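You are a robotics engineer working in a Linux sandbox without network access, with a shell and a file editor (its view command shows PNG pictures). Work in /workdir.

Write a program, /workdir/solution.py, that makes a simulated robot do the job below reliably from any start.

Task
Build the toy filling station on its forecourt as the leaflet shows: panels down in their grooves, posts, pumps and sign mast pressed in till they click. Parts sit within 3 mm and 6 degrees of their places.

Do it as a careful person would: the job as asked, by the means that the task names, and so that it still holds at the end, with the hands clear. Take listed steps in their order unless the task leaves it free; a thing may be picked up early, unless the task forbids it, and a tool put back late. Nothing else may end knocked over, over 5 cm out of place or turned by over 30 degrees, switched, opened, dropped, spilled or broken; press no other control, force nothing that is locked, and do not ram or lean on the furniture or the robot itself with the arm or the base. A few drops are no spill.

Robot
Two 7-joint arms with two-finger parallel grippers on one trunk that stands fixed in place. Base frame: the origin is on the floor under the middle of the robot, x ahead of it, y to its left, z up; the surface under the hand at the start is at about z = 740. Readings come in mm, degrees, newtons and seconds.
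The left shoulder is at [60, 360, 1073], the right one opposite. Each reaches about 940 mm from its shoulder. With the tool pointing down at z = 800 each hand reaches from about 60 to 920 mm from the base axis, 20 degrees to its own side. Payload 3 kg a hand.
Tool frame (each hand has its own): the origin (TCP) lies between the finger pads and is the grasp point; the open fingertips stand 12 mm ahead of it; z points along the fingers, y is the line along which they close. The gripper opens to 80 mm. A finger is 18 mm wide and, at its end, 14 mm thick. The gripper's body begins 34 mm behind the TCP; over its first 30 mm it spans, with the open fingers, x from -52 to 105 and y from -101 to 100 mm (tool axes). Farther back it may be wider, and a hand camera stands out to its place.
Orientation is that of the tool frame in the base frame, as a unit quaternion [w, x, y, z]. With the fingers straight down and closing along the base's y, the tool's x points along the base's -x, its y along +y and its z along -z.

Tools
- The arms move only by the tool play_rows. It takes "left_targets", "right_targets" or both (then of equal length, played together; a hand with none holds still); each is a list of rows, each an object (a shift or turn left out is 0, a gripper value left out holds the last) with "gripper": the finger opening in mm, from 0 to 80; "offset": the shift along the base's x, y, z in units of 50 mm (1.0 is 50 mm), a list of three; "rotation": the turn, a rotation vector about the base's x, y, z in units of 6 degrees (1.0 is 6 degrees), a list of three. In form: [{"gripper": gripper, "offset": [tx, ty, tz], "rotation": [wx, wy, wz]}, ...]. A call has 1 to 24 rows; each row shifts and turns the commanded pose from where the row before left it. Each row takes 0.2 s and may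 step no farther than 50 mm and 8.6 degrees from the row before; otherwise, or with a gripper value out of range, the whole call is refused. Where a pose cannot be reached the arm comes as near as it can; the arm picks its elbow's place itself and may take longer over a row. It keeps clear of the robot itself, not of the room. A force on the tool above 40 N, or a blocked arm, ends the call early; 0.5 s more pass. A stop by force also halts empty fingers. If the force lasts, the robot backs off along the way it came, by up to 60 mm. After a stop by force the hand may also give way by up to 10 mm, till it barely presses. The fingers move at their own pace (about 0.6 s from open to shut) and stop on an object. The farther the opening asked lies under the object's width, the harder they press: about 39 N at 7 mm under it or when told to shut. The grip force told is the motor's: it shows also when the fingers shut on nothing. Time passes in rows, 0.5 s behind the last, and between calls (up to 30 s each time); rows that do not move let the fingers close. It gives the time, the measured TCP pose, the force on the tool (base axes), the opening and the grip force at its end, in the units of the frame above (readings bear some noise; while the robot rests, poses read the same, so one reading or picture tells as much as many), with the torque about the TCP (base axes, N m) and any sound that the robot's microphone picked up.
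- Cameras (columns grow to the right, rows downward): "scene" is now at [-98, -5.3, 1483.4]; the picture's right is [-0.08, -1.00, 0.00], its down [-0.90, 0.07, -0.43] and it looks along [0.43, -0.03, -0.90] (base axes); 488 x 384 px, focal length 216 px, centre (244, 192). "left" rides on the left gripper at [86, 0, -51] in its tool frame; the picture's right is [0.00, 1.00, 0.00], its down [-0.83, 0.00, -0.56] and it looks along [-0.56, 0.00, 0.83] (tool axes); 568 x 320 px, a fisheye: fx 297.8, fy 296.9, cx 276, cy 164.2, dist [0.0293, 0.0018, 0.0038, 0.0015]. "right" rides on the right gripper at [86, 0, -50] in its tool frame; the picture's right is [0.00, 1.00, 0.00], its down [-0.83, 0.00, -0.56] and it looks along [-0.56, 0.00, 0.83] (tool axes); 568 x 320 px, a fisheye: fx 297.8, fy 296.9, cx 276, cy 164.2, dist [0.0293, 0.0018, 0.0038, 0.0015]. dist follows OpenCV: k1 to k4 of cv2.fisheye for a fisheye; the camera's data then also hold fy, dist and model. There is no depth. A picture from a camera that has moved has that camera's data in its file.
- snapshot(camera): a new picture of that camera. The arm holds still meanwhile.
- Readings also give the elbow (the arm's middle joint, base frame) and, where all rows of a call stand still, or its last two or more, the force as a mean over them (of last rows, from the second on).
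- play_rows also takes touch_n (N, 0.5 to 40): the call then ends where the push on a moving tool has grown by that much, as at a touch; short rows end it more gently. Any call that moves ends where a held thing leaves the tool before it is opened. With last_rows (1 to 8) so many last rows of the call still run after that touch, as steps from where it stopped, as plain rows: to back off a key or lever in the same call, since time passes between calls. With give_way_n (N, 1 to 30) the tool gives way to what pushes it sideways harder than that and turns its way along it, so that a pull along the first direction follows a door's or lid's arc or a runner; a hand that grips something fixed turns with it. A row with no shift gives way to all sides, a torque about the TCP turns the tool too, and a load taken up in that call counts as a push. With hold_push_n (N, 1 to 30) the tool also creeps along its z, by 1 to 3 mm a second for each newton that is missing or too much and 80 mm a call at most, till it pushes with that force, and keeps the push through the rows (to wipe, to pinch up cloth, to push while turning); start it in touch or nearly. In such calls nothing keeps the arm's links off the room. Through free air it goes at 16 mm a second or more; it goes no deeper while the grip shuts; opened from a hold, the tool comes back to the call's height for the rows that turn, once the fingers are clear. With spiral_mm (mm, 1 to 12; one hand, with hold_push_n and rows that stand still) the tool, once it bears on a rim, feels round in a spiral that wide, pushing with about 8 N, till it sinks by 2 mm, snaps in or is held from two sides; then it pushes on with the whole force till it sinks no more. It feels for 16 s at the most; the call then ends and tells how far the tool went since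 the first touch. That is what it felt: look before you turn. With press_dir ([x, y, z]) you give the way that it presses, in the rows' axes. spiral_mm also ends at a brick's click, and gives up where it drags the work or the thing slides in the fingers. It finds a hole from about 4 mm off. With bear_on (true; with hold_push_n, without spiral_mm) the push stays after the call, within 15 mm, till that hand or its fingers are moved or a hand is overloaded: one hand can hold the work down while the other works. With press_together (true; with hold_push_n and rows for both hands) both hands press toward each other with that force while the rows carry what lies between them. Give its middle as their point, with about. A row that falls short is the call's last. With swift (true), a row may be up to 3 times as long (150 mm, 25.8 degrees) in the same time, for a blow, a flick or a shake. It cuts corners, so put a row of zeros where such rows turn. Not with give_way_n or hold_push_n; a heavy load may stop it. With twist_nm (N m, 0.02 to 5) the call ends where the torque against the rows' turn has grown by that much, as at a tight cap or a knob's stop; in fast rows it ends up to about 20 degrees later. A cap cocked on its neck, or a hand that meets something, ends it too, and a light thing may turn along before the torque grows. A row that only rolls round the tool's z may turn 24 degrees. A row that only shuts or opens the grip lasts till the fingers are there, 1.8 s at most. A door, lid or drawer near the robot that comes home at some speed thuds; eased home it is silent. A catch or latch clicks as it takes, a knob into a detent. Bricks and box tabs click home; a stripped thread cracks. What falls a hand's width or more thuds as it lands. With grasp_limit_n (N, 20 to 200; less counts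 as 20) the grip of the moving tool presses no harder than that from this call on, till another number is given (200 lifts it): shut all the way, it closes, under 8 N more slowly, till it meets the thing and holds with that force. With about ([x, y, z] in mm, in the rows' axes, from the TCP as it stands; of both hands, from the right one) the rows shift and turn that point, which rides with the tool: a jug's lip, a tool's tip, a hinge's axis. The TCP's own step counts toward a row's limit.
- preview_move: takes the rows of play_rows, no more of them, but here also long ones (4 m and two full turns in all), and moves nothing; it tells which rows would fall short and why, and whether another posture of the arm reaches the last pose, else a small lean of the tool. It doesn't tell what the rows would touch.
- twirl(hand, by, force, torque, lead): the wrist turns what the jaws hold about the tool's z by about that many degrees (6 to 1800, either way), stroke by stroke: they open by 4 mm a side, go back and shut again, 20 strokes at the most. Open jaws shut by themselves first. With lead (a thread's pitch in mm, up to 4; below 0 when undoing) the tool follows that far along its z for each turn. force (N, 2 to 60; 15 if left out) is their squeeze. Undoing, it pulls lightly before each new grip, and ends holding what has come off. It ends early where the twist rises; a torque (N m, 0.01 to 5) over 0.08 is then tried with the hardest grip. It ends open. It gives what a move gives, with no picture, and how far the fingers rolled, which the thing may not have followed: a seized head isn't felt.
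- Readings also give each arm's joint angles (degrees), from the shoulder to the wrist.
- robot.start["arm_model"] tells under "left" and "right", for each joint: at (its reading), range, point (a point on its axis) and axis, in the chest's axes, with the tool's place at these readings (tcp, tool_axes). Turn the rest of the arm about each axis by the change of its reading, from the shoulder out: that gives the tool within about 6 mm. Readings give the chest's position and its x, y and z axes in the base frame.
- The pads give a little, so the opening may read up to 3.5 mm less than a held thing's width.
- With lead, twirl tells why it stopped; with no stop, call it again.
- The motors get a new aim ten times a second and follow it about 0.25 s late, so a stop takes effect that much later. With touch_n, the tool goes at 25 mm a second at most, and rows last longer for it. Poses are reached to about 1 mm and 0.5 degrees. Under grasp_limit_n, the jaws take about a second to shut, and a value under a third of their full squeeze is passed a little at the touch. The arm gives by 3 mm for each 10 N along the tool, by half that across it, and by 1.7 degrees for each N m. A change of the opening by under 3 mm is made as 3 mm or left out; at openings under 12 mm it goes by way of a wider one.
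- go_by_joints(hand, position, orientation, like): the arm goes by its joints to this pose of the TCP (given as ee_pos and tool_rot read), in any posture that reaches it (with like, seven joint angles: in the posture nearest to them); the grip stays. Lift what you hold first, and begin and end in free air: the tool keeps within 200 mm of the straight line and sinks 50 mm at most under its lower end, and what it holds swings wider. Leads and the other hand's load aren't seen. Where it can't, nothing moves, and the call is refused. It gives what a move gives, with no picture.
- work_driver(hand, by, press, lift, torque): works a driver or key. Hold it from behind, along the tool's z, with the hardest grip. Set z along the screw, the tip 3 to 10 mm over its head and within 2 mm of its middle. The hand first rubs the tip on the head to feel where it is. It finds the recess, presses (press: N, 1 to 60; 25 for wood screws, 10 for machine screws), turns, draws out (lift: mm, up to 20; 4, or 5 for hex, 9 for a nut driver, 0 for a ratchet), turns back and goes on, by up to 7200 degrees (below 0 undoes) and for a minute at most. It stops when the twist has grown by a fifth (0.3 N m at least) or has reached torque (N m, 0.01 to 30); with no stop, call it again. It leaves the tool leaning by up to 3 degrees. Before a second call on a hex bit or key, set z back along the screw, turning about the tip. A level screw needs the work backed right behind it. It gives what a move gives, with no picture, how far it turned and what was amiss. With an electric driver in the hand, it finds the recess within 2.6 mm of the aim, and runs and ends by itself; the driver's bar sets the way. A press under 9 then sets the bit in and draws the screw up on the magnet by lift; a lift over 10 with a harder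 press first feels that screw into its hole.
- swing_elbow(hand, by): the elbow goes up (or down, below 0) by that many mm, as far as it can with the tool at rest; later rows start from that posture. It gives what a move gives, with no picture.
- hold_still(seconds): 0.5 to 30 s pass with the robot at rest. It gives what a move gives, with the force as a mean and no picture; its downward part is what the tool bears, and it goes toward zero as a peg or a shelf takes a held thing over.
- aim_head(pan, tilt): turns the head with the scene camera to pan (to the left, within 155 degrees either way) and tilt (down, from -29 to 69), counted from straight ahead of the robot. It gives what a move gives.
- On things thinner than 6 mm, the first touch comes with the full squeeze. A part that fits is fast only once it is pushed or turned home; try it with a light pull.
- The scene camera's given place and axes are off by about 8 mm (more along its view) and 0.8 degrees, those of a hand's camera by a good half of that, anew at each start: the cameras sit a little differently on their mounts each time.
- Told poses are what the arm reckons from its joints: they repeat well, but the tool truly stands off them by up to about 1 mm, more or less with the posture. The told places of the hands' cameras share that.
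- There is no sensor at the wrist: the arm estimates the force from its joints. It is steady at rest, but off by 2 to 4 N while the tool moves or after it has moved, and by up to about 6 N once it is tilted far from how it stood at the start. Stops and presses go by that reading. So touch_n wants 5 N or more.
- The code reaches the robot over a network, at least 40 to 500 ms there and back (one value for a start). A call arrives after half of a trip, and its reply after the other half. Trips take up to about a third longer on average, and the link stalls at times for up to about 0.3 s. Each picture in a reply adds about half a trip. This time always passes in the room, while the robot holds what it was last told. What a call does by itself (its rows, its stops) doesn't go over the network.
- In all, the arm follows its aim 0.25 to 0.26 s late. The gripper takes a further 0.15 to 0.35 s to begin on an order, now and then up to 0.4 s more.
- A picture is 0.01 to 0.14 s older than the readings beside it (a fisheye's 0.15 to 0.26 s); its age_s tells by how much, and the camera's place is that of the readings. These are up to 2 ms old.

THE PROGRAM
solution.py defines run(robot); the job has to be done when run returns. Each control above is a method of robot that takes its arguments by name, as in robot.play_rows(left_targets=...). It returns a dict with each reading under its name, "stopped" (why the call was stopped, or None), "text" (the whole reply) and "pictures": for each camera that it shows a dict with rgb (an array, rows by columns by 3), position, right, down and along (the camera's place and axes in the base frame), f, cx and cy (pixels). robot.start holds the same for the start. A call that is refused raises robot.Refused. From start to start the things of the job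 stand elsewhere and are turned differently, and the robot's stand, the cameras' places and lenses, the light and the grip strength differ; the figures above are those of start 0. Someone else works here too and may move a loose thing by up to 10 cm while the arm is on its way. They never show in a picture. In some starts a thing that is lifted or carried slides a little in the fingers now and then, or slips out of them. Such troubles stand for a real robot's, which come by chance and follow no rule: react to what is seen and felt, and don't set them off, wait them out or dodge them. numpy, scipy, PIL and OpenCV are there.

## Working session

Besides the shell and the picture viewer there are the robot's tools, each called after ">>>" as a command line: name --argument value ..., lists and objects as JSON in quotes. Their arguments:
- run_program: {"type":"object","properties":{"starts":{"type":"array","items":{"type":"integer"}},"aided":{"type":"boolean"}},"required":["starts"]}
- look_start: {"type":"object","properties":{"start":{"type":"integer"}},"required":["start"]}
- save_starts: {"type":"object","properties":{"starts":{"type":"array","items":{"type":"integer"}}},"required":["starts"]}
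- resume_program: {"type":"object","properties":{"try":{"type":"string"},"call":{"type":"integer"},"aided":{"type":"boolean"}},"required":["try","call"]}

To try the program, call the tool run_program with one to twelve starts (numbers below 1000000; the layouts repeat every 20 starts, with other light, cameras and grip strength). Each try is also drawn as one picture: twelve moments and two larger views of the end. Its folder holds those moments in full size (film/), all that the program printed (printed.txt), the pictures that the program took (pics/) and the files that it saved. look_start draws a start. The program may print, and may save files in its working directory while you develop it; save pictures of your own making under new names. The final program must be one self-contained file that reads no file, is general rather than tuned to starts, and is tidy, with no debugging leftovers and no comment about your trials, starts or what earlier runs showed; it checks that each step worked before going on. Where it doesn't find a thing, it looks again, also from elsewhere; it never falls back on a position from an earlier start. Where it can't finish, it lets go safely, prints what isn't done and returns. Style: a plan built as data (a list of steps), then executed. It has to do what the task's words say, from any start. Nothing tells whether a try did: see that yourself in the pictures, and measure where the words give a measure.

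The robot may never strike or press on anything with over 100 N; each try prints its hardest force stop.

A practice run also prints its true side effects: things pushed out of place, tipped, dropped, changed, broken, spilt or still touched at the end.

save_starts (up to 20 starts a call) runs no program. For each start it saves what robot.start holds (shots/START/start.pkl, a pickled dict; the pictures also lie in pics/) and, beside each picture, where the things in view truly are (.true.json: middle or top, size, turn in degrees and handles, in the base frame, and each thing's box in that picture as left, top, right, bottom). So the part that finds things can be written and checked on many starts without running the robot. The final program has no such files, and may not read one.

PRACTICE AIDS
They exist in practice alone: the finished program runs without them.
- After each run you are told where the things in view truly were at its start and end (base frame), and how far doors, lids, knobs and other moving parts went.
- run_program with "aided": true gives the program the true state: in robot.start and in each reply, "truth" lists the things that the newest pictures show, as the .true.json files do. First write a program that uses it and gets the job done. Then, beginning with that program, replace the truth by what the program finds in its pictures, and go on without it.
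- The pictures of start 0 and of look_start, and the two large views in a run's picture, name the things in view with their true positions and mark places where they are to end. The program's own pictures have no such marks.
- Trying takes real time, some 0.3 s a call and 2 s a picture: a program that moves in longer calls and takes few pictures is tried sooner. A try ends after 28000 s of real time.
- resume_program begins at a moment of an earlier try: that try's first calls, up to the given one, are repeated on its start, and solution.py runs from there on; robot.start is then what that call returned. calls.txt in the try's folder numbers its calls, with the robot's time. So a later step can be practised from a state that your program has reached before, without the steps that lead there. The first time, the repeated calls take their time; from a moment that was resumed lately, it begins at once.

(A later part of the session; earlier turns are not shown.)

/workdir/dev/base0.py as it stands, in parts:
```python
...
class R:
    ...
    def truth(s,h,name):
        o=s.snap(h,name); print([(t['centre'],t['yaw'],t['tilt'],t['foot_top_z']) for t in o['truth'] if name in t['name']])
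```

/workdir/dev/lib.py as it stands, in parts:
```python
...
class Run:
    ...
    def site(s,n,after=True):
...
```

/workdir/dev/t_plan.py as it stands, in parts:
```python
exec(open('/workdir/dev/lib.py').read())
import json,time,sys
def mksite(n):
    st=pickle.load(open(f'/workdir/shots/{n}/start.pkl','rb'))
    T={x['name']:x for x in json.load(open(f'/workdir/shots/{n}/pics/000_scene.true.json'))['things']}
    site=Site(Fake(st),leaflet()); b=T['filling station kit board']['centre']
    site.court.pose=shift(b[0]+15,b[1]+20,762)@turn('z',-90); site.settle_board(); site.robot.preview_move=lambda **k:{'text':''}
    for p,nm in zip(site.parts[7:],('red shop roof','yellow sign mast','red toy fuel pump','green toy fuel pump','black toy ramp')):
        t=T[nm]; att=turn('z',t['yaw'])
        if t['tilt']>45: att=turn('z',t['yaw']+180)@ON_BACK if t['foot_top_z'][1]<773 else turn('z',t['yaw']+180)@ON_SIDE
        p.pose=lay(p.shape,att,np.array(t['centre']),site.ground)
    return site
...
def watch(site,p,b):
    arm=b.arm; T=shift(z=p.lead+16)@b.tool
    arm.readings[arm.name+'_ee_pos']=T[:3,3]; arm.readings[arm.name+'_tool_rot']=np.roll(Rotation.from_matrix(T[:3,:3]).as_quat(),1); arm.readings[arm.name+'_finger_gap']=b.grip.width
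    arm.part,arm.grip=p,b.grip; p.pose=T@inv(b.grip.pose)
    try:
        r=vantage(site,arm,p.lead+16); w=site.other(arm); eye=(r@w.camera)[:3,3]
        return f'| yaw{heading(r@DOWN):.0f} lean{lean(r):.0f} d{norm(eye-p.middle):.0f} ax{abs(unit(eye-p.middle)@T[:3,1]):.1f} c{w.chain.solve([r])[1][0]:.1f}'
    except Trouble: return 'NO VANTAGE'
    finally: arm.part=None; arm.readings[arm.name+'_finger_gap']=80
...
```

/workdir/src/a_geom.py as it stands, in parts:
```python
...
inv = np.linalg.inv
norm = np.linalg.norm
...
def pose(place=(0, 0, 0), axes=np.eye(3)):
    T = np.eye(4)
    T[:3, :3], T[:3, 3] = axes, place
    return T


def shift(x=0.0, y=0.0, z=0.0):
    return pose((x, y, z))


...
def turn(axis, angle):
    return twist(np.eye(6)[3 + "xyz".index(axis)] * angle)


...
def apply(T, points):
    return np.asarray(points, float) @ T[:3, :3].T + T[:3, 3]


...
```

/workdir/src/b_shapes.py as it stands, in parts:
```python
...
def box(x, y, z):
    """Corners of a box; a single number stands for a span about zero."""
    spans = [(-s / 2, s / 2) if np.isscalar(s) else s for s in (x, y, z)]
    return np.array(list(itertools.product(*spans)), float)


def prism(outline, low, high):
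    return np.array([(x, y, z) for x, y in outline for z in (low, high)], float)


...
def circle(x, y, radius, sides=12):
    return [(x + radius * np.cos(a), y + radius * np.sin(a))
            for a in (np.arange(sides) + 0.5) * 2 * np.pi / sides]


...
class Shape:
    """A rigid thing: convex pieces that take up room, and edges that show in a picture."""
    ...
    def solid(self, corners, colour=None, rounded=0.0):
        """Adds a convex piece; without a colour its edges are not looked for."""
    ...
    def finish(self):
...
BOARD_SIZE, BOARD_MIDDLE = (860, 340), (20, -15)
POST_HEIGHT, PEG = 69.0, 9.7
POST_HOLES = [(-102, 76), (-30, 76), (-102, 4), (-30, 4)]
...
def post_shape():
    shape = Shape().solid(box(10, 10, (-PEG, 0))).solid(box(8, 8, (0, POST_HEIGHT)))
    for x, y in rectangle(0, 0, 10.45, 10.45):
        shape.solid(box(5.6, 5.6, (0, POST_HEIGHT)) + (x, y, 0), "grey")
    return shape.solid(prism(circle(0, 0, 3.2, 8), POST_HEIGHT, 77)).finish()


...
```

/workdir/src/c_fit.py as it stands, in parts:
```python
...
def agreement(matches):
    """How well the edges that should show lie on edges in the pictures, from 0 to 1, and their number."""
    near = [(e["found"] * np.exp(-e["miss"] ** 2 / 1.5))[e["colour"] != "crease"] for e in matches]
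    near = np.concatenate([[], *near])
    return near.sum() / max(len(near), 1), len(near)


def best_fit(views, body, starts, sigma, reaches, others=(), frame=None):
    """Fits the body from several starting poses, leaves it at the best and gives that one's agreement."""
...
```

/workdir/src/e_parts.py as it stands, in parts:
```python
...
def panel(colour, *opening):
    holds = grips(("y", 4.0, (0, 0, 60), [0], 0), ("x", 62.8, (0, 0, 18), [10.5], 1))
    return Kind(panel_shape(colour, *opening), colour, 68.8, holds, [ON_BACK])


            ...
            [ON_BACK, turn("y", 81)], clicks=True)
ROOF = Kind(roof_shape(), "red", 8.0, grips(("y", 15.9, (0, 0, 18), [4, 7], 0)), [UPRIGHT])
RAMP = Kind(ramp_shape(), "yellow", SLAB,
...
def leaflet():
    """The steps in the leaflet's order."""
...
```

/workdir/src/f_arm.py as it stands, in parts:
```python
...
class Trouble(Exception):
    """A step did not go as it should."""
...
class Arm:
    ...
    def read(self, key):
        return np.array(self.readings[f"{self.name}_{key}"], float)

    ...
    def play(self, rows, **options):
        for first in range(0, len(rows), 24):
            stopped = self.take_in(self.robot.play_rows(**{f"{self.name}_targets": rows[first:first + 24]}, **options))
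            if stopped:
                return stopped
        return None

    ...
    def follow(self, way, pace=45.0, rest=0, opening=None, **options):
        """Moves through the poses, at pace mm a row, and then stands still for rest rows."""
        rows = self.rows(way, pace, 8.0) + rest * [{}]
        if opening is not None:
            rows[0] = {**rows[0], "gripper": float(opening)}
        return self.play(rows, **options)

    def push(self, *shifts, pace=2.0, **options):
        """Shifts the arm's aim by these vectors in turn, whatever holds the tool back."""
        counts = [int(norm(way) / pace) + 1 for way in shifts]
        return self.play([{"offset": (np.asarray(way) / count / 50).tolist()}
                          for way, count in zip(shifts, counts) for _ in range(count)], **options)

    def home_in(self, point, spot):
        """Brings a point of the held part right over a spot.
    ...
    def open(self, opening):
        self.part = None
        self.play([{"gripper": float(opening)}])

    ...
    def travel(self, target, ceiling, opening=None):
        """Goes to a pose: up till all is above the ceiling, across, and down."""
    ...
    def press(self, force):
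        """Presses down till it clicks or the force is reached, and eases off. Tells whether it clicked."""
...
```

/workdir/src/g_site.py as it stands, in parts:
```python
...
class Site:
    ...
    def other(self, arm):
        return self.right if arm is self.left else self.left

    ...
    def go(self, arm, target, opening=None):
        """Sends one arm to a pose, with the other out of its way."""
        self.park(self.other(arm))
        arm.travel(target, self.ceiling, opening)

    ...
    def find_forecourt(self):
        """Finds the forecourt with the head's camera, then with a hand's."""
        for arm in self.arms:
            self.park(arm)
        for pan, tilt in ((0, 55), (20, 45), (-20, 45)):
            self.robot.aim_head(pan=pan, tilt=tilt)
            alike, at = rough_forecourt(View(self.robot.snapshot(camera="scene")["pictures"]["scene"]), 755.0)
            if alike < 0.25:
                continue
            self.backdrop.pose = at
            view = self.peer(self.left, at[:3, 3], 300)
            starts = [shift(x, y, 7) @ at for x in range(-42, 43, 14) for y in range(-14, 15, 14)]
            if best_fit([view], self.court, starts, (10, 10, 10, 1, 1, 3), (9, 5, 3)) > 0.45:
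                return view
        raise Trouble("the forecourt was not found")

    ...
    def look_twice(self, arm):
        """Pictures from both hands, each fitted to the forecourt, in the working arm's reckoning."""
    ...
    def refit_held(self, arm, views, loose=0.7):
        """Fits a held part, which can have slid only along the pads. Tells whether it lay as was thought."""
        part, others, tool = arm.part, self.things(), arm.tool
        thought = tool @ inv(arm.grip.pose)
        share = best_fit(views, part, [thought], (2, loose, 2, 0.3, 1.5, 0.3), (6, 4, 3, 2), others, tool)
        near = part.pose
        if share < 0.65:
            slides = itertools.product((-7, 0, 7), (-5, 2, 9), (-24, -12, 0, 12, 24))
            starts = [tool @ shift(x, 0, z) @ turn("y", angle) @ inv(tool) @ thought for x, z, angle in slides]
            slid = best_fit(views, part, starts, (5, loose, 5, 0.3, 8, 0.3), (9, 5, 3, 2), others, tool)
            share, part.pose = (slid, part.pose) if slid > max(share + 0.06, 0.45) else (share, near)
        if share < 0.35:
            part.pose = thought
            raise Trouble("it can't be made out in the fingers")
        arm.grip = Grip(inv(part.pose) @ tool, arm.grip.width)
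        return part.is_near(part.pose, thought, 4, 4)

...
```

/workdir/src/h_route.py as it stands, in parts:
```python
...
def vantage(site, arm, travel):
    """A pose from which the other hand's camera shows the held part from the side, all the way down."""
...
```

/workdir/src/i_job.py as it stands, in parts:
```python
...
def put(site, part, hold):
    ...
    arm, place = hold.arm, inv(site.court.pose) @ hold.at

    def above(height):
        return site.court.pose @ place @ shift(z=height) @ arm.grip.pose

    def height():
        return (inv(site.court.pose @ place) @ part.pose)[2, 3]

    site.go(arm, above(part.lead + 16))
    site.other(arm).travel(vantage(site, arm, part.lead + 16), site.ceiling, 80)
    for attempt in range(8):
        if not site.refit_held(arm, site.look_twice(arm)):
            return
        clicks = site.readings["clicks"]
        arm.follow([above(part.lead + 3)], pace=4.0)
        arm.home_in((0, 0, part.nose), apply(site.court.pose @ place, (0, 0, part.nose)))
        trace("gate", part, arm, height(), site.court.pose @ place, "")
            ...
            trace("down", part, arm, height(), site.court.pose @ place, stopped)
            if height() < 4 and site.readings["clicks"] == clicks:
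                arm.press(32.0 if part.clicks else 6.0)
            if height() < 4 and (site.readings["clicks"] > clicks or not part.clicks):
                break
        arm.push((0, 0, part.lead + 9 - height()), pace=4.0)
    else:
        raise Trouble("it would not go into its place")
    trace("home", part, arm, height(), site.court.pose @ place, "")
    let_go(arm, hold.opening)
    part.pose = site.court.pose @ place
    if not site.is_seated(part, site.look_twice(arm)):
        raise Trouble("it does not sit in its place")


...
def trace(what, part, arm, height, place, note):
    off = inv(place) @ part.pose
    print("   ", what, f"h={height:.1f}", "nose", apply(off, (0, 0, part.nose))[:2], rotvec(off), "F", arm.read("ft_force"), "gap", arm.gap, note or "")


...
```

View /tmp/m.png

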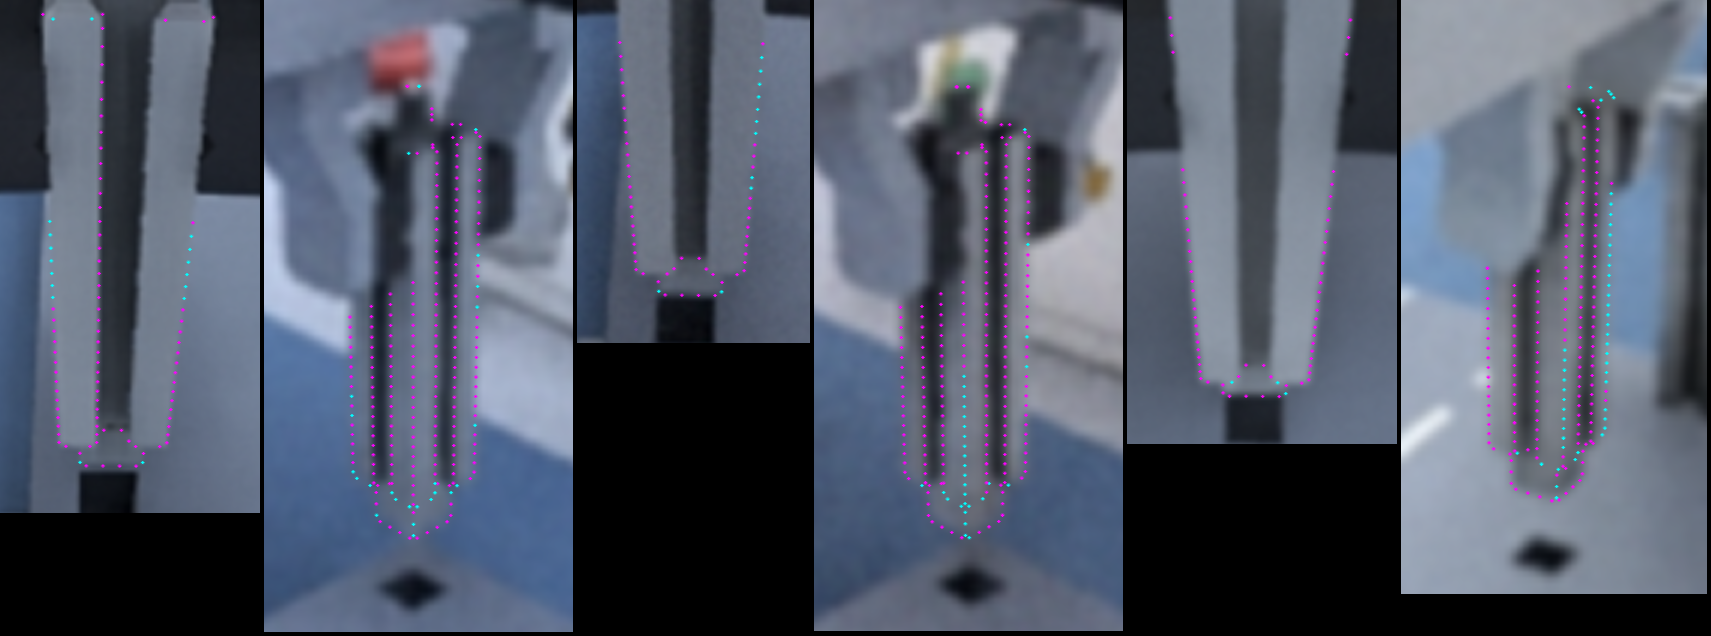

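```bash
cd /workdir && python - <<'E'
import re
def sub(f,a,b):
    s=open(f).read(); assert s.count(a)==1,(f,a,s.count(a)); open(f,'w').write(s.replace(a,b))
sub('src/b_shapes.py','Shape().solid(box(10, 10, (-PEG, 0))).solid(box(8, 8','Shape().solid(box(10, 10, (-PEG, 0)), "grey").solid(box(8, 8')
sub('src/b_shapes.py','shape.solid(prism(circle(0, 0, 3.2, 8), POST_HEIGHT, 77)).finish()','shape.solid(box(6.2, 6.2, (POST_HEIGHT - 2, POST_HEIGHT + PIN)), "grey", 3.0).finish()')
sub('src/b_shapes.py','POST_HEIGHT, PEG = 69.0, 9.7','POST_HEIGHT, PEG, PIN = 69.0, 9.7, 8.0')
sub('src/e_parts.py','colour, 68.8, holds','colour, POST_HEIGHT + PIN, holds')
sub('src/e_parts.py','"red", 8.0, grips','"red", PIN, grips')
sub('src/c_fit.py','''    near = [(e["found"] * np.exp(-e["miss"] ** 2 / 1.5))[e["colour"] != "crease"] for e in matches]
    near = np.concatenate([[], *near])
    return near.sum() / max(len(near), 1), len(near)''','''    near = np.concatenate([[], *(e["found"] * np.exp(-e["miss"] ** 2 / 1.5) for e in matches)])
    weight = np.concatenate([[], *((e["colour"] != "crease") / np.bincount(e["line"])[e["line"]] ** 0.8
                                   for e in matches)])
    return near @ weight / max(weight.sum(), 1e-6), np.count_nonzero(weight)''')
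sub('src/c_fit.py','''from 0 to 1, and their number."""''','''from 0 to 1, and their number.

    A short edge counts nearly as much as a long one, since only the ends show a lengthwise shift.
    """''')
sub('src/g_site.py','''[shift(x, y, 7) @ at for x in range(-42, 43, 14) for y in range(-14, 15, 14)]
            if best_fit([view], self.court, starts, (10, 10, 10, 1, 1, 3), (9, 5, 3)) > 0.45:''','''[shift(x, y, 7) @ at for x, y in itertools.product(range(-48, 49, 12), repeat=2)]
            if best_fit([view], self.court, starts, (10, 10, 10, 1, 1, 3), (9, 5, 3)) > 0.5:''')
sub('src/g_site.py','''        share = best_fit(views, part, [thought], (2, loose, 2, 0.3, 1.5, 0.3), (6, 4, 3, 2), others, tool)
        near = part.pose
        if share < 0.65:
            slides = itertools.product((-7, 0, 7), (-5, 2, 9), (-24, -12, 0, 12, 24))
            starts = [tool @ shift(x, 0, z) @ turn("y", angle) @ inv(tool) @ thought for x, z, angle in slides]
            slid = best_fit(views, part, starts, (5, loose, 5, 0.3, 8, 0.3), (9, 5, 3, 2), others, tool)
            share, part.pose = (slid, part.pose) if slid > max(share + 0.06, 0.45) else (share, near)
''','''        lengthwise = inv(arm.grip.pose)[:3, 2]
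        small = [(lengthwise[0] * way, lengthwise[2] * way, 0) for way in (-21, -14, -7, 7, 14, 21)]
        large = itertools.product((-12, -6, 0, 6, 12), (-2, 6, 14, 22), (-24, -12, 0, 12, 24))
        share, best = -1.0, thought
        for slides, enough, sigma in (([(0, 0, 0)], 1.0, 2), (small, 1.0, 2), (large, 0.55, 6)):
            if share < enough:
                starts = [tool @ shift(x, 0, z) @ turn("y", angle) @ inv(tool) @ thought for x, z, angle in slides]
                found = best_fit(views, part, starts, (sigma, loose, sigma, 0.3, sigma, 0.3), (7, 4, 3, 2), others, tool)
                share, best = (found, part.pose) if found > share + 0.04 else (share, best)
        part.pose = best
''')
s=open('src/i_job.py').read()
a=s.index('    site.go(arm, above(part.lead + 16))'); b=s.index('    trace("home"')
s=s[:a]+'''    site.go(arm, above(part.lead + 25))
    site.other(arm).travel(vantage(site, arm, part.lead + 25), site.ceiling, 80)
    for attempt in range(8):
        if not site.refit_held(arm, site.look_twice(arm)):
            return
        clicks = site.readings["clicks"]
        if not arm.follow([above(part.lead + 3)], pace=4.0, touch_n=10):
            arm.home_in((0, 0, part.nose), apply(site.court.pose @ place, (0, 0, part.nose)))
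            trace("gate", part, arm, height(), site.court.pose @ place, "")
            stopped = arm.push((0, 0, part.lead - 5 - height()), touch_n=20)
            trace("enter", part, arm, height(), site.court.pose @ place, stopped)
            if height() > part.lead - 3 and part.clicks and attempt >= 1:
                arm.play([{}], hold_push_n=8, spiral_mm=2, press_dir=[0, 0, -1])
                trace("spiral", part, arm, height(), site.court.pose @ place, "")
            if height() < part.lead - 3:
                stopped = arm.push((0, 0, 1.5 - height()), pace=4.0, touch_n=12)
                trace("down", part, arm, height(), site.court.pose @ place, stopped)
        if site.readings["clicks"] > clicks:
            break
        if height() < 4:
            arm.press(32.0 if part.clicks else 6.0)
            break
        arm.push((0, 0, max(part.lead + 10 - height(), 10)), pace=4.0)
    else:
        raise Trouble("it would not go into its place")
'''+s[b:]
open('src/i_job.py','w').write(s)
E
cat > dev/events.py <<'E'
"""Slides, drops and moved things, from the logged truth."""
exec(open('/workdir/dev/lib.py').read())
KEY=dict(zip([p.name for p in leaflet()],['post']*4+['wall','window','door','roof','mast','red toy','green toy','ramp']))
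def events(run):
    R=Run(run); names=list(KEY); held={}; seen={}; tools={}; ever=set()
    for i,(n,kw,o,st) in enumerate(R.log):
        for h in('left','right'):
            if h+'_ee_pos' in o: tools[h]=pose(o[h+'_ee_pos'],Rotation.from_quat(np.roll(o[h+'_tool_rot'],-1)).as_matrix())
        T=o.get('truth') or []; now=set()
        for h in('left','right'):
            k=st and st['arms'][h]['part']
            if k is None: held.pop(h,None); continue
            c=[t for t in T if KEY[names[k]] in t['name']]
            if not c: continue
            t=min(c,key=lambda t:norm(t['centre']-tools[h][:3,3])); now.add(t['name']); ever.add(t['name'])
            q=apply(inv(tools[h]),t['centre'])
            if h in held and norm(q-held[h][0])>3: print(f"  {run} [{i}] {names[k]} in {h}: shifted {np.round(q-held[h][0],1)} tilt {held[h][1]['tilt']}->{t['tilt']} from {held[h][1]['centre']} to {t['centre']} gap {o.get(h+'_finger_gap')} {o.get('heard') or ''} {(o.get('stopped') or '')[:60]}")
            held[h]=(q,t)
        for t in T:
            if 'post' in t['name'] or 'centre' not in t: continue
            if t['name'] in seen and t['name'] not in now and not seen[t['name']][1] and norm(np.subtract(t['centre'],seen[t['name']][0]['centre']))>5:
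                print(f"  {run} [{seen[t['name']][2]}-{i}] {t['name']} moved {seen[t['name']][0]['centre']} yaw {seen[t['name']][0].get('yaw')} -> {t['centre']} yaw {t.get('yaw')} tilt {t.get('tilt')}")
            seen[t['name']]=(t,t['name'] in now,i)
        for nm in list(seen):
            if any(st and st['arms'][h]['part'] is not None and KEY[names[st['arms'][h]['part']]] in nm for h in('left','right')): seen[nm]=(seen[nm][0],True,seen[nm][2])
for d in sorted(glob.glob(f'/workdir/runs/{sys.argv[1]}*')): events(os.path.basename(d))
E
python dev/events.py 014 | cut -c1-220 | head -40; sh dev/build.sh
```

```text
  014_start20 [3-3] blue plug moved [487.0, 662.0, 746.0] yaw -90.0 -> [487.0, 708.0, 746.0] yaw -90.0 tilt 90
  014_start20 [3-4] blue plug moved [487.0, 708.0, 746.0] yaw -90.0 -> [487.0, 662.0, 746.0] yaw -90.0 tilt 90
  014_start20 [4-4] blue plug moved [487.0, 662.0, 746.0] yaw -90.0 -> [487.0, 708.0, 746.0] yaw -90.0 tilt 90
  014_start20 [4-5] blue plug moved [487.0, 708.0, 746.0] yaw -90.0 -> [487.0, 662.0, 746.0] yaw -90.0 tilt 90
  014_start20 [5-5] blue plug moved [487.0, 662.0, 746.0] yaw -90.0 -> [487.0, 708.0, 746.0] yaw -90.0 tilt 90
  014_start20 [5-6] blue plug moved [487.0, 708.0, 746.0] yaw -90.0 -> [487.0, 662.0, 746.0] yaw -90.0 tilt 90
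  014_start20 [6-6] blue plug moved [487.0, 662.0, 746.0] yaw -90.0 -> [487.0, 708.0, 746.0] yaw -90.0 tilt 90
  014_start20 [6-18] blue plug moved [487.0, 708.0, 746.0] yaw -90.0 -> [487.0, 662.0, 746.0] yaw -90.0 tilt 90
  014_start20 [18-18] blue plug moved [487.0, 662.0, 746.0] yaw -90.0 -> [487.0, 708.0, 746.0] yaw -90.0 tilt 90
  014_start20 [18-19] blue plug moved [487.0, 708.0, 746.0] yaw -90.0 -> [487.0, 662.0, 746.0] yaw -90.0 tilt 90
  014_start20 [19-19] blue plug moved [487.0, 662.0, 746.0] yaw -90.0 -> [487.0, 708.0, 746.0] yaw -90.0 tilt 90
  014_start22 [132] post 3 in left: shifted [ 0.  0. 14.] tilt 1->1 from [511.0, 336.0, 812.0] to [511.0, 336.0, 838.0] gap 15.6  
  014_start22 [252-253] toy forecourt moved [605.0, 35.0, 755.0] yaw -90.0 -> [605.0, 35.0, 761.0] yaw -90.0 tilt 0
  014_start22 [257-258] toy forecourt moved [605.0, 35.0, 761.0] yaw -90.0 -> [605.0, 35.0, 755.0] yaw -90.0 tilt 0
  014_start22 [259-260] toy forecourt moved [605.0, 35.0, 755.0] yaw -90.0 -> [604.0, 35.0, 761.0] yaw -90.0 tilt 0
  014_start22 [270-271] toy forecourt moved [605.0, 35.0, 755.0] yaw -90.0 -> [606.0, 35.0, 764.0] yaw -90.0 tilt 1
  014_start22 [274-275] toy forecourt moved [606.0, 35.0, 764.0] yaw -90.0 -> [608.0, 34.0, 759.0] yaw -90.0 tilt 2
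  014_start22 [315-316] toy forecourt moved [605.0, 35.0, 757.0] yaw -90.0 -> [411.0, 179.0, 871.0] yaw 145.0 tilt 4
  014_start22 [316-317] toy forecourt moved [411.0, 179.0, 871.0] yaw 145.0 -> [424.0, 199.0, 869.0] yaw 120.0 tilt 2
  014_start22 [317-318] toy forecourt moved [424.0, 199.0, 869.0] yaw 120.0 -> [421.0, 199.0, 764.0] yaw 120.0 tilt 2
  014_start22 [319-320] toy forecourt moved [422.0, 200.0, 761.0] yaw 120.0 -> [423.0, 199.0, 756.0] yaw 120.0 tilt 8
  014_start22 [332-333] toy forecourt moved [425.0, 195.0, 756.0] yaw 120.0 -> [425.0, 195.0, 775.0] yaw 120.0 tilt 8
  014_start22 [333-334] toy forecourt moved [425.0, 195.0, 775.0] yaw 120.0 -> [425.0, 195.0, 815.0] yaw 120.0 tilt 8
  014_start22 [334-335] toy forecourt moved [425.0, 195.0, 815.0] yaw 120.0 -> [619.0, 250.0, 875.0] yaw 91.0 tilt 5
  014_start22 [336] post 3 in left: shifted [-4.1 -9.3 -5.2] tilt 5->24 from [613.0, 142.0, 915.0] to [610.0, 149.0, 830.0] gap 22.8  
  014_start22 [335-336] red door panel moved [600.0, 250.0, 782.0] yaw -90.0 -> [597.0, 264.0, 782.0] yaw -90.0 tilt 7
  014_start22 [335-336] yellow wall panel moved [685.0, 250.0, 782.0] yaw -90.0 -> [685.0, 279.0, 782.0] yaw -92.0 tilt 0
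  014_start22 [335-336] toy forecourt moved [619.0, 250.0, 875.0] yaw 91.0 -> [613.0, 263.0, 837.0] yaw 89.0 tilt 24
  014_start22 [338] post 3 in left: shifted [ 6.8 -1.1 10.1] tilt 27->21 from [608.0, 150.0, 825.0] to [615.0, 151.0, 815.0] gap None  
  014_start22 [337-338] red door panel moved [596.0, 266.0, 782.0] yaw -91.0 -> [585.0, 274.0, 761.0] yaw -144.0 tilt 98
  014_start22 [337-338] blue window panel moved [600.0, 350.0, 782.0] yaw -90.0 -> [602.0, 356.0, 782.0] yaw -90.0 tilt 4
  014_start22 [337-338] yellow wall panel moved [684.0, 281.0, 782.0] yaw -93.0 -> [686.0, 298.0, 782.0] yaw -90.0 tilt 2
  014_start22 [337-338] toy forecourt moved [611.0, 264.0, 838.0] yaw 89.0 -> [621.0, 266.0, 810.0] yaw 93.0 tilt 21
  014_start22 [339] post 3 in left: shifted [ 1.4  3.9 -5. ] tilt 21->21 from [615.0, 151.0, 815.0] to [615.0, 151.0, 815.0] gap 20.1  
  014_start22 [346] post 3 in left: shifted [-2.4  6.8  3.5] tilt 21->9 from [615.0, 151.0, 815.0] to [465.0, 106.0, 910.0] gap 15.6  
  014_start22 [345-346] toy forecourt moved [621.0, 266.0, 809.0] yaw 93.0 -> [368.0, 62.0, 867.0] yaw -150.0 tilt 9
  014_start22 [346-347] toy forecourt moved [368.0, 62.0, 867.0] yaw -150.0 -> [367.0, 57.0, 769.0] yaw -149.0 tilt 8
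  014_start23 [1-1] blue plug moved [537.0, 612.0, 746.0] yaw -90.0 -> [537.0, 658.0, 746.0] yaw -90.0 tilt 90
  014_start23 [1-2] blue plug moved [537.0, 658.0, 746.0] yaw -90.0 -> [537.0, 612.0, 746.0] yaw -90.0 tilt 90
  014_start23 [2-2] blue plug moved [537.0, 612.0, 746.0] yaw -90.0 -> [537.0, 658.0, 746.0] yaw -90.0 tilt 90
```

```bash
cd /workdir && sed -i "s/if 'post' in t\['name'\] or 'centre' not in t: continue/if 'post' in t['name'] or not any(k in t['name'] for k in [*KEY.values(),'forecourt']): continue/" dev/events.py
```

```text
(no output)
```

>>> run_program --starts '[24,25,26,27,28,29,30,31,32,33,34,35]' --aided true

```text
start 24: the program ran to its end; ended at 884 s after 546 calls; force stops 0; side effects: none; picture: runs/015_start24/film.png
truly, at the start (base frame, mm): red door panel middle [500.0, 200.0, 782.0], turned -90.0 degrees; blue window panel middle [500.0, 300.0, 782.0], turned -90.0 degrees; yellow wall panel middle [585.0, 200.0, 782.0], turned -90.0 degrees; red shop roof middle [552.0, -426.0, 762.0], turned 14.0 degrees; black toy ramp middle [360.0, -260.0, 758.0], turned 97.0 degrees; grooved post middle [410.0, 175.0, 792.0], turned -90.0 degrees; grooved post middle [410.0, 230.0, 792.0], turned -90.0 degrees; grooved post middle [410.0, 285.0, 792.0], turned -90.0 degrees; grooved post middle [410.0, 340.0, 792.0], turned -90.0 degrees; red toy fuel pump middle [336.0, -138.0, 758.0], turned 95.0 degrees; green toy fuel pump middle [553.0, -204.0, 758.0], turned -86.0 degrees; yellow sign mast middle [454.0, -191.0, 755.0], turned -134.0 degrees; filling station leaflet middle [800.0, -83.0, 873.0], turned -83.0 degrees; toy forecourt middle [505.0, -16.0, 755.0], turned -90.0 degrees; filling station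 kit board middle [490.0, -30.0, 752.0], turned -90.0 degrees
truly, at the end (base frame, mm): red door panel middle [510.0, 56.0, 796.0], turned -90.0 degrees; blue window panel middle [546.0, 92.0, 796.0], turned 0.0 degrees; yellow wall panel middle [581.0, 56.0, 796.0], turned -90.0 degrees; red shop roof middle [546.0, 56.0, 846.0], turned 90.0 degrees; black toy ramp middle [464.0, -153.0, 758.0], turned -90.0 degrees; grooved post middle [582.0, 92.0, 796.0], turned -90.0 degrees; grooved post middle [582.0, 20.0, 796.0], turned -91.0 degrees; grooved post middle [510.0, 92.0, 795.0], turned -90.0 degrees; grooved post middle [510.0, 20.0, 796.0], turned -90.0 degrees; red toy fuel pump middle [528.0, -40.0, 784.0], turned 90.0 degrees; green toy fuel pump middle [528.0, -96.0, 784.0], turned -90.0 degrees; yellow sign mast middle [578.0, -96.0, 805.0], turned 90.0 degrees; blue plug middle [537.0, 662.0, 746.0], turned -90.0 degrees; blue lead middle [420.0, 685.0, 742.0]; blue plug middle [537.0, 708.0, 746.0], turned -90.0 degrees; red t-shirt middle [783.0, 452.0, 772.0], its own corners (two of the hem, then the upper outer ends) [[704.0, 447.0, 741.0], [776.0, 456.0, 741.0], [832.0, 353.0, 741.0], [728.0, 528.0, 741.0]], the middle of its top edge [866.0, 430.0, 745.0], 20% lying open
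4. -29.   8. 153.   4.  56. -10.]
   [425] vantage yaw-45 lean26 d288
   [430] refit_forecourt left 0.87 [ 0.46 -0.51  1.64  0.04  0.37  0.02]
   [430] held 0.87/65 0.80/100 moved [-0.12 -0.54  0.14 -0.01 -0.24 -0.02] gap 19.4
    gate h=12.2 nose [0.06 0.02] [-0.09  0.17  0.04] F [0.7 2.  1.1] gap 19.4 
    enter h=4.8 nose [-0.25  0.21] [-0.09  0.17  0.04] F [ 2.  -1.4  1.5] gap 19.4 
    down h=1.6 nose [-0.26  0.31] [-0.09  0.17  0.04] F [ 0.8 -0.3  1.8] gap 19.4 
   [441] play_rows stopped=None heard=snap
    home h=0.2 nose [-0.43  0.01] [-0.09  0.33  0.04] F [ 1.5 -0.3  5.2] gap 19.4 
   [448] refit_forecourt left 0.87 [ 0.47 -0.46  1.55  0.01  0.3  -0.04]
   sits 0.76 [-0.19  0.08 -0.04  0.09 -0.45 -0.48]
green pump 710.3
   [448] route 9.0s r w27.9 at[ 0. -8. 13.] lean20 yaw-176 c2.3+0.9 -> l w27.9 at[ 0.  1. 52.] lean10 yaw0 c2.0+0.8 meet [ 486. -180.  915.]
   [459] route 2.6s  -> l w27.9 at[ 0.  1. 52.] lean10 yaw0 c2.0+0.8 meet [ 486. -180.  915.]
   [466] held 0.79/141 moved [-1.41 -0.63 -0.77  0.06  0.83 -0.05] gap 27.5
   [478] vantage yaw135 lean26 d288
   [483] refit_forecourt right 0.86 [ 1.07  1.73  0.32  0.21  0.22 -0.11]
   [483] held 0.82/114 0.79/130 moved [ 0.1  -0.11  0.81  0.07  0.32  0.2 ] gap 27.4
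    gate h=12.9 nose [ 0.27 -0.22] [ 0.13  0.07 -0.11] F [ 0.6 -3.1 -0.2] gap 27.4 
    enter h=4.7 nose [0.01 0.2 ] [ 0.13  0.07 -0.11] F [ 1.6 -1.6 -0.2] gap 27.4 
    down h=2.2 nose [-0.   -0.09] [ 0.13  0.07 -0.11] F [ 1.2 -1.6 -1. ] gap 27.4 
   [491] play_rows stopped=None heard=snap
    home h=0.2 nose [-0.27 -0.07] [-0.22  0.29 -0.13] F [-1.9  0.5  1.4] gap 27.2 
   [498] refit_forecourt right 0.84 [ 1.03  1.73  0.24  0.23  0.19 -0.09]
   [498] refit_forecourt left 0.75 [-0.18  0.93  1.59  0.02  0.36  0.06]
   sits 0.82 [ 0.07 -0.1   0.05 -0.   -0.25 -0.4 ]
ramp 804.1
   [498] route 3.3s r w63.6 at[27.  0. 25.] lean0 yaw-83 c3.9+1.4 -> r w63.6 at[27.  0. 25.] lean0 yaw90 c1.2+0.0 
   [516] vantage yaw-120 lean26 d288
   [521] held 0.75/122 0.76/127 moved [-0.66 -0.08  0.3  -0.07  0.09  0.01] gap 63.1
    gate h=16.8 nose [0.26 0.44] [ 0.08 -0.09 -0.19] F [2.6 0.1 1.5] gap 63.1 
    enter h=9.2 nose [0.21 0.15] [ 0.16 -0.   -0.19] F [1.9 0.5 1. ] gap 63.1 
    down h=1.4 nose [ 0.11 -0.07] [ 0.16 -0.   -0.19] F [ 2.2  0.3 -0.4] gap 63.1 
    home h=0.2 nose [ 0.04 -0.01] [ 0.08 -0.09 -0.19] F [ 1.7 -0.7  1.6] gap 63.1 
   sits 0.69 [-0.03 -0.27  0.14 -0.11  0.05 -0.6 ]
The filling station is built.
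calls 546 cpu 103 wall 1069

start 25: the program ran to its end; ended at 261 s after 125 calls; force stops 0; side effects: none; picture: runs/015_start25/film.png
truly, at the start (base frame, mm): red door panel middle [500.0, 250.0, 782.0], turned -90.0 degrees; blue window panel middle [500.0, 350.0, 782.0], turned -90.0 degrees; yellow wall panel middle [585.0, 250.0, 782.0], turned -90.0 degrees; red shop roof middle [638.0, -340.0, 762.0], turned -68.0 degrees; black toy ramp middle [512.0, -269.0, 758.0], turned 174.0 degrees; grooved post middle [410.0, 225.0, 792.0], turned -90.0 degrees; grooved post middle [410.0, 280.0, 792.0], turned -90.0 degrees; grooved post middle [410.0, 335.0, 792.0], turned -90.0 degrees; grooved post middle [410.0, 390.0, 792.0], turned -90.0 degrees; red toy fuel pump middle [330.0, 55.0, 758.0], turned -39.0 degrees; green toy fuel pump middle [550.0, -128.0, 758.0], turned 68.0 degrees; yellow sign mast middle [430.0, -282.0, 755.0], turned 167.0 degrees; toy forecourt middle [505.0, 34.0, 755.0], turned -90.0 degrees; filling station kit board middle [490.0, 20.0, 752.0], turned -90.0 degrees; filling station leaflet middle [827.0, 78.0, 873.0], turned -104.0 degrees
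truly, at the end (base frame, mm): red door panel middle [500.0, 250.0, 782.0], turned -90.0 degrees; blue window panel middle [500.0, 350.0, 782.0], turned -90.0 degrees; yellow wall panel middle [585.0, 250.0, 782.0], turned -90.0 degrees; red shop roof middle [638.0, -340.0, 762.0], turned -68.0 degrees; black toy ramp middle [512.0, -269.0, 758.0], turned 174.0 degrees; grooved post middle [581.0, 142.0, 796.0], turned -90.0 degrees; grooved post middle [410.0, 280.0, 792.0], turned -90.0 degrees; grooved post middle [410.0, 335.0, 792.0], turned -90.0 degrees; grooved post middle [410.0, 390.0, 792.0], turned -90.0 degrees; red toy fuel pump middle [330.0, 55.0, 758.0], turned -39.0 degrees; green toy fuel pump middle [550.0, -128.0, 758.0], turned 68.0 degrees; yellow sign mast middle [430.0, -282.0, 755.0], turned 167.0 degrees; blue plug middle [537.0, 712.0, 746.0], turned -90.0 degrees; blue lead middle [420.0, 735.0, 742.0]
 -1.5] gap 15.8 
    enter h=4.8 nose [0.17 0.18] [0.47 0.29 0.01] F [ 1.   0.8 -0.9] gap 15.8 
    down h=1.2 nose [0.07 0.28] [0.24 0.29 0.01] F [-0.6  1.6  0.3] gap 15.8 
   [89] play_rows stopped=None heard=snap
    home h=-0.8 nose [0.27 1.03] [0.58 0.29 0.01] F [0.2 2.3 2.8] gap 15.8 
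   sits 0.68 [ 0.15  0.09  0.17  0.02 -0.11 -0.25]
post 2 173.8
   [96] route 1.3s l w16.0 at[ 0.  0. 59.] lean10 yaw-10 c1.1+0.0 -> l w16.0 at[ 0.  0. 59.] lean10 yaw-0 c0.3+0.0 
   [101] refit_lying post 2 0.25 n=1 [411.08 282.71 792.35] d=165
   [101] refit_lying post 4 0.55 n=1 [409.15 387.77 790.74] d=192
   [112] refit_lying post 2 0.00 n=2 [522.13 -98.85 755.86] d=345
   [115] refit_lying post 2 0.59 n=2 [334.21 347.07 755.88] d=433
   [120] refit_lying post 4 0.52 n=1 [414.48 386.91 786.76] d=225
   [123] refit_lying post 4 0.53 n=1 [411.71 386.3  789.72] d=277
   [123] refit_lying post 2 0.57 n=2 [337.91 339.97 752.76] d=321
   [123] NO ROUTE
post 2: no way was found to take hold of it
   [123] NO ROUTE
post 2: no way was found to take hold of it
   [123] NO ROUTE
post 2: no way was found to take hold of it
   [123] NO ROUTE
post 2: no way was found to take hold of it
   [123] NO ROUTE
post 2: no way was found to take hold of it
   [123] NO ROUTE
post 2: no way was found to take hold of it
   [123] NO ROUTE
post 2: no way was found to take hold of it
   [123] NO ROUTE
post 2: no way was found to take hold of it
   [123] NO ROUTE
post 2: no way was found to take hold of it
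   [123] NO ROUTE
post 2: no way was found to take hold of it
   [123] NO ROUTE
post 2: no way was found to take hold of it
   [123] NO ROUTE
post 2: no way was found to take hold of it
   [123] NO ROUTE
post 2: no way was found to take hold of it
   [123] NO ROUTE
post 2: no way was found to take hold of it
   [123] NO ROUTE
post 2: no way was found to take hold of it
   [123] NO ROUTE
post 2: no way was found to take hold of it
   [123] NO ROUTE
post 2: no way was found to take hold of it
   [123] NO ROUTE
post 2: no way was found to take hold of it
   [123] NO ROUTE
post 2: no way was found to take hold of it
   [123] NO ROUTE
post 2: no way was found to take hold of it
   [123] NO ROUTE
post 2: no way was found to take hold of it
   [123] NO ROUTE
post 2: no way was found to take hold of it
   [123] NO ROUTE
post 2: no way was found to take hold of it
Not done: post 2, post 3, post 4, yellow wall, blue window, red door, roof, sign mast, red pump, green pump, ramp
calls 125 cpu 60 wall 286

start 26: the program ran to its end; ended at 893 s after 536 calls; force stops 0; side effects: none; picture: runs/015_start26/film.png
truly, at the start (base frame, mm): red door panel middle [500.0, 150.0, 782.0], turned -90.0 degrees; blue window panel middle [500.0, 250.0, 782.0], turned -90.0 degrees; yellow wall panel middle [585.0, 150.0, 782.0], turned -90.0 degrees; red shop roof middle [618.0, -455.0, 762.0], turned -116.0 degrees; black toy ramp middle [365.0, -79.0, 758.0], turned 97.0 degrees; grooved post middle [410.0, 125.0, 792.0], turned -90.0 degrees; grooved post middle [410.0, 180.0, 792.0], turned -90.0 degrees; grooved post middle [410.0, 235.0, 792.0], turned -90.0 degrees; grooved post middle [410.0, 290.0, 792.0], turned -90.0 degrees; red toy fuel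 pump middle [493.0, -367.0, 758.0], turned 127.0 degrees; green toy fuel pump middle [380.0, -204.0, 758.0], turned 77.0 degrees; yellow sign mast middle [327.0, -160.0, 757.0], turned -93.0 degrees; filling station leaflet middle [794.0, -70.0, 873.0], turned -89.0 degrees; toy forecourt middle [505.0, -66.0, 755.0], turned -90.0 degrees; red t-shirt middle [783.0, 402.0, 772.0], its own corners (two of the hem, then the upper outer ends) [[704.0, 397.0, 741.0], [776.0, 406.0, 741.0], [832.0, 303.0, 741.0], [728.0, 478.0, 741.0]], the middle of its top edge [866.0, 380.0, 745.0], 20% lying open; filling station kit board middle [490.0, -80.0, 752.0], turned -90.0 degrees
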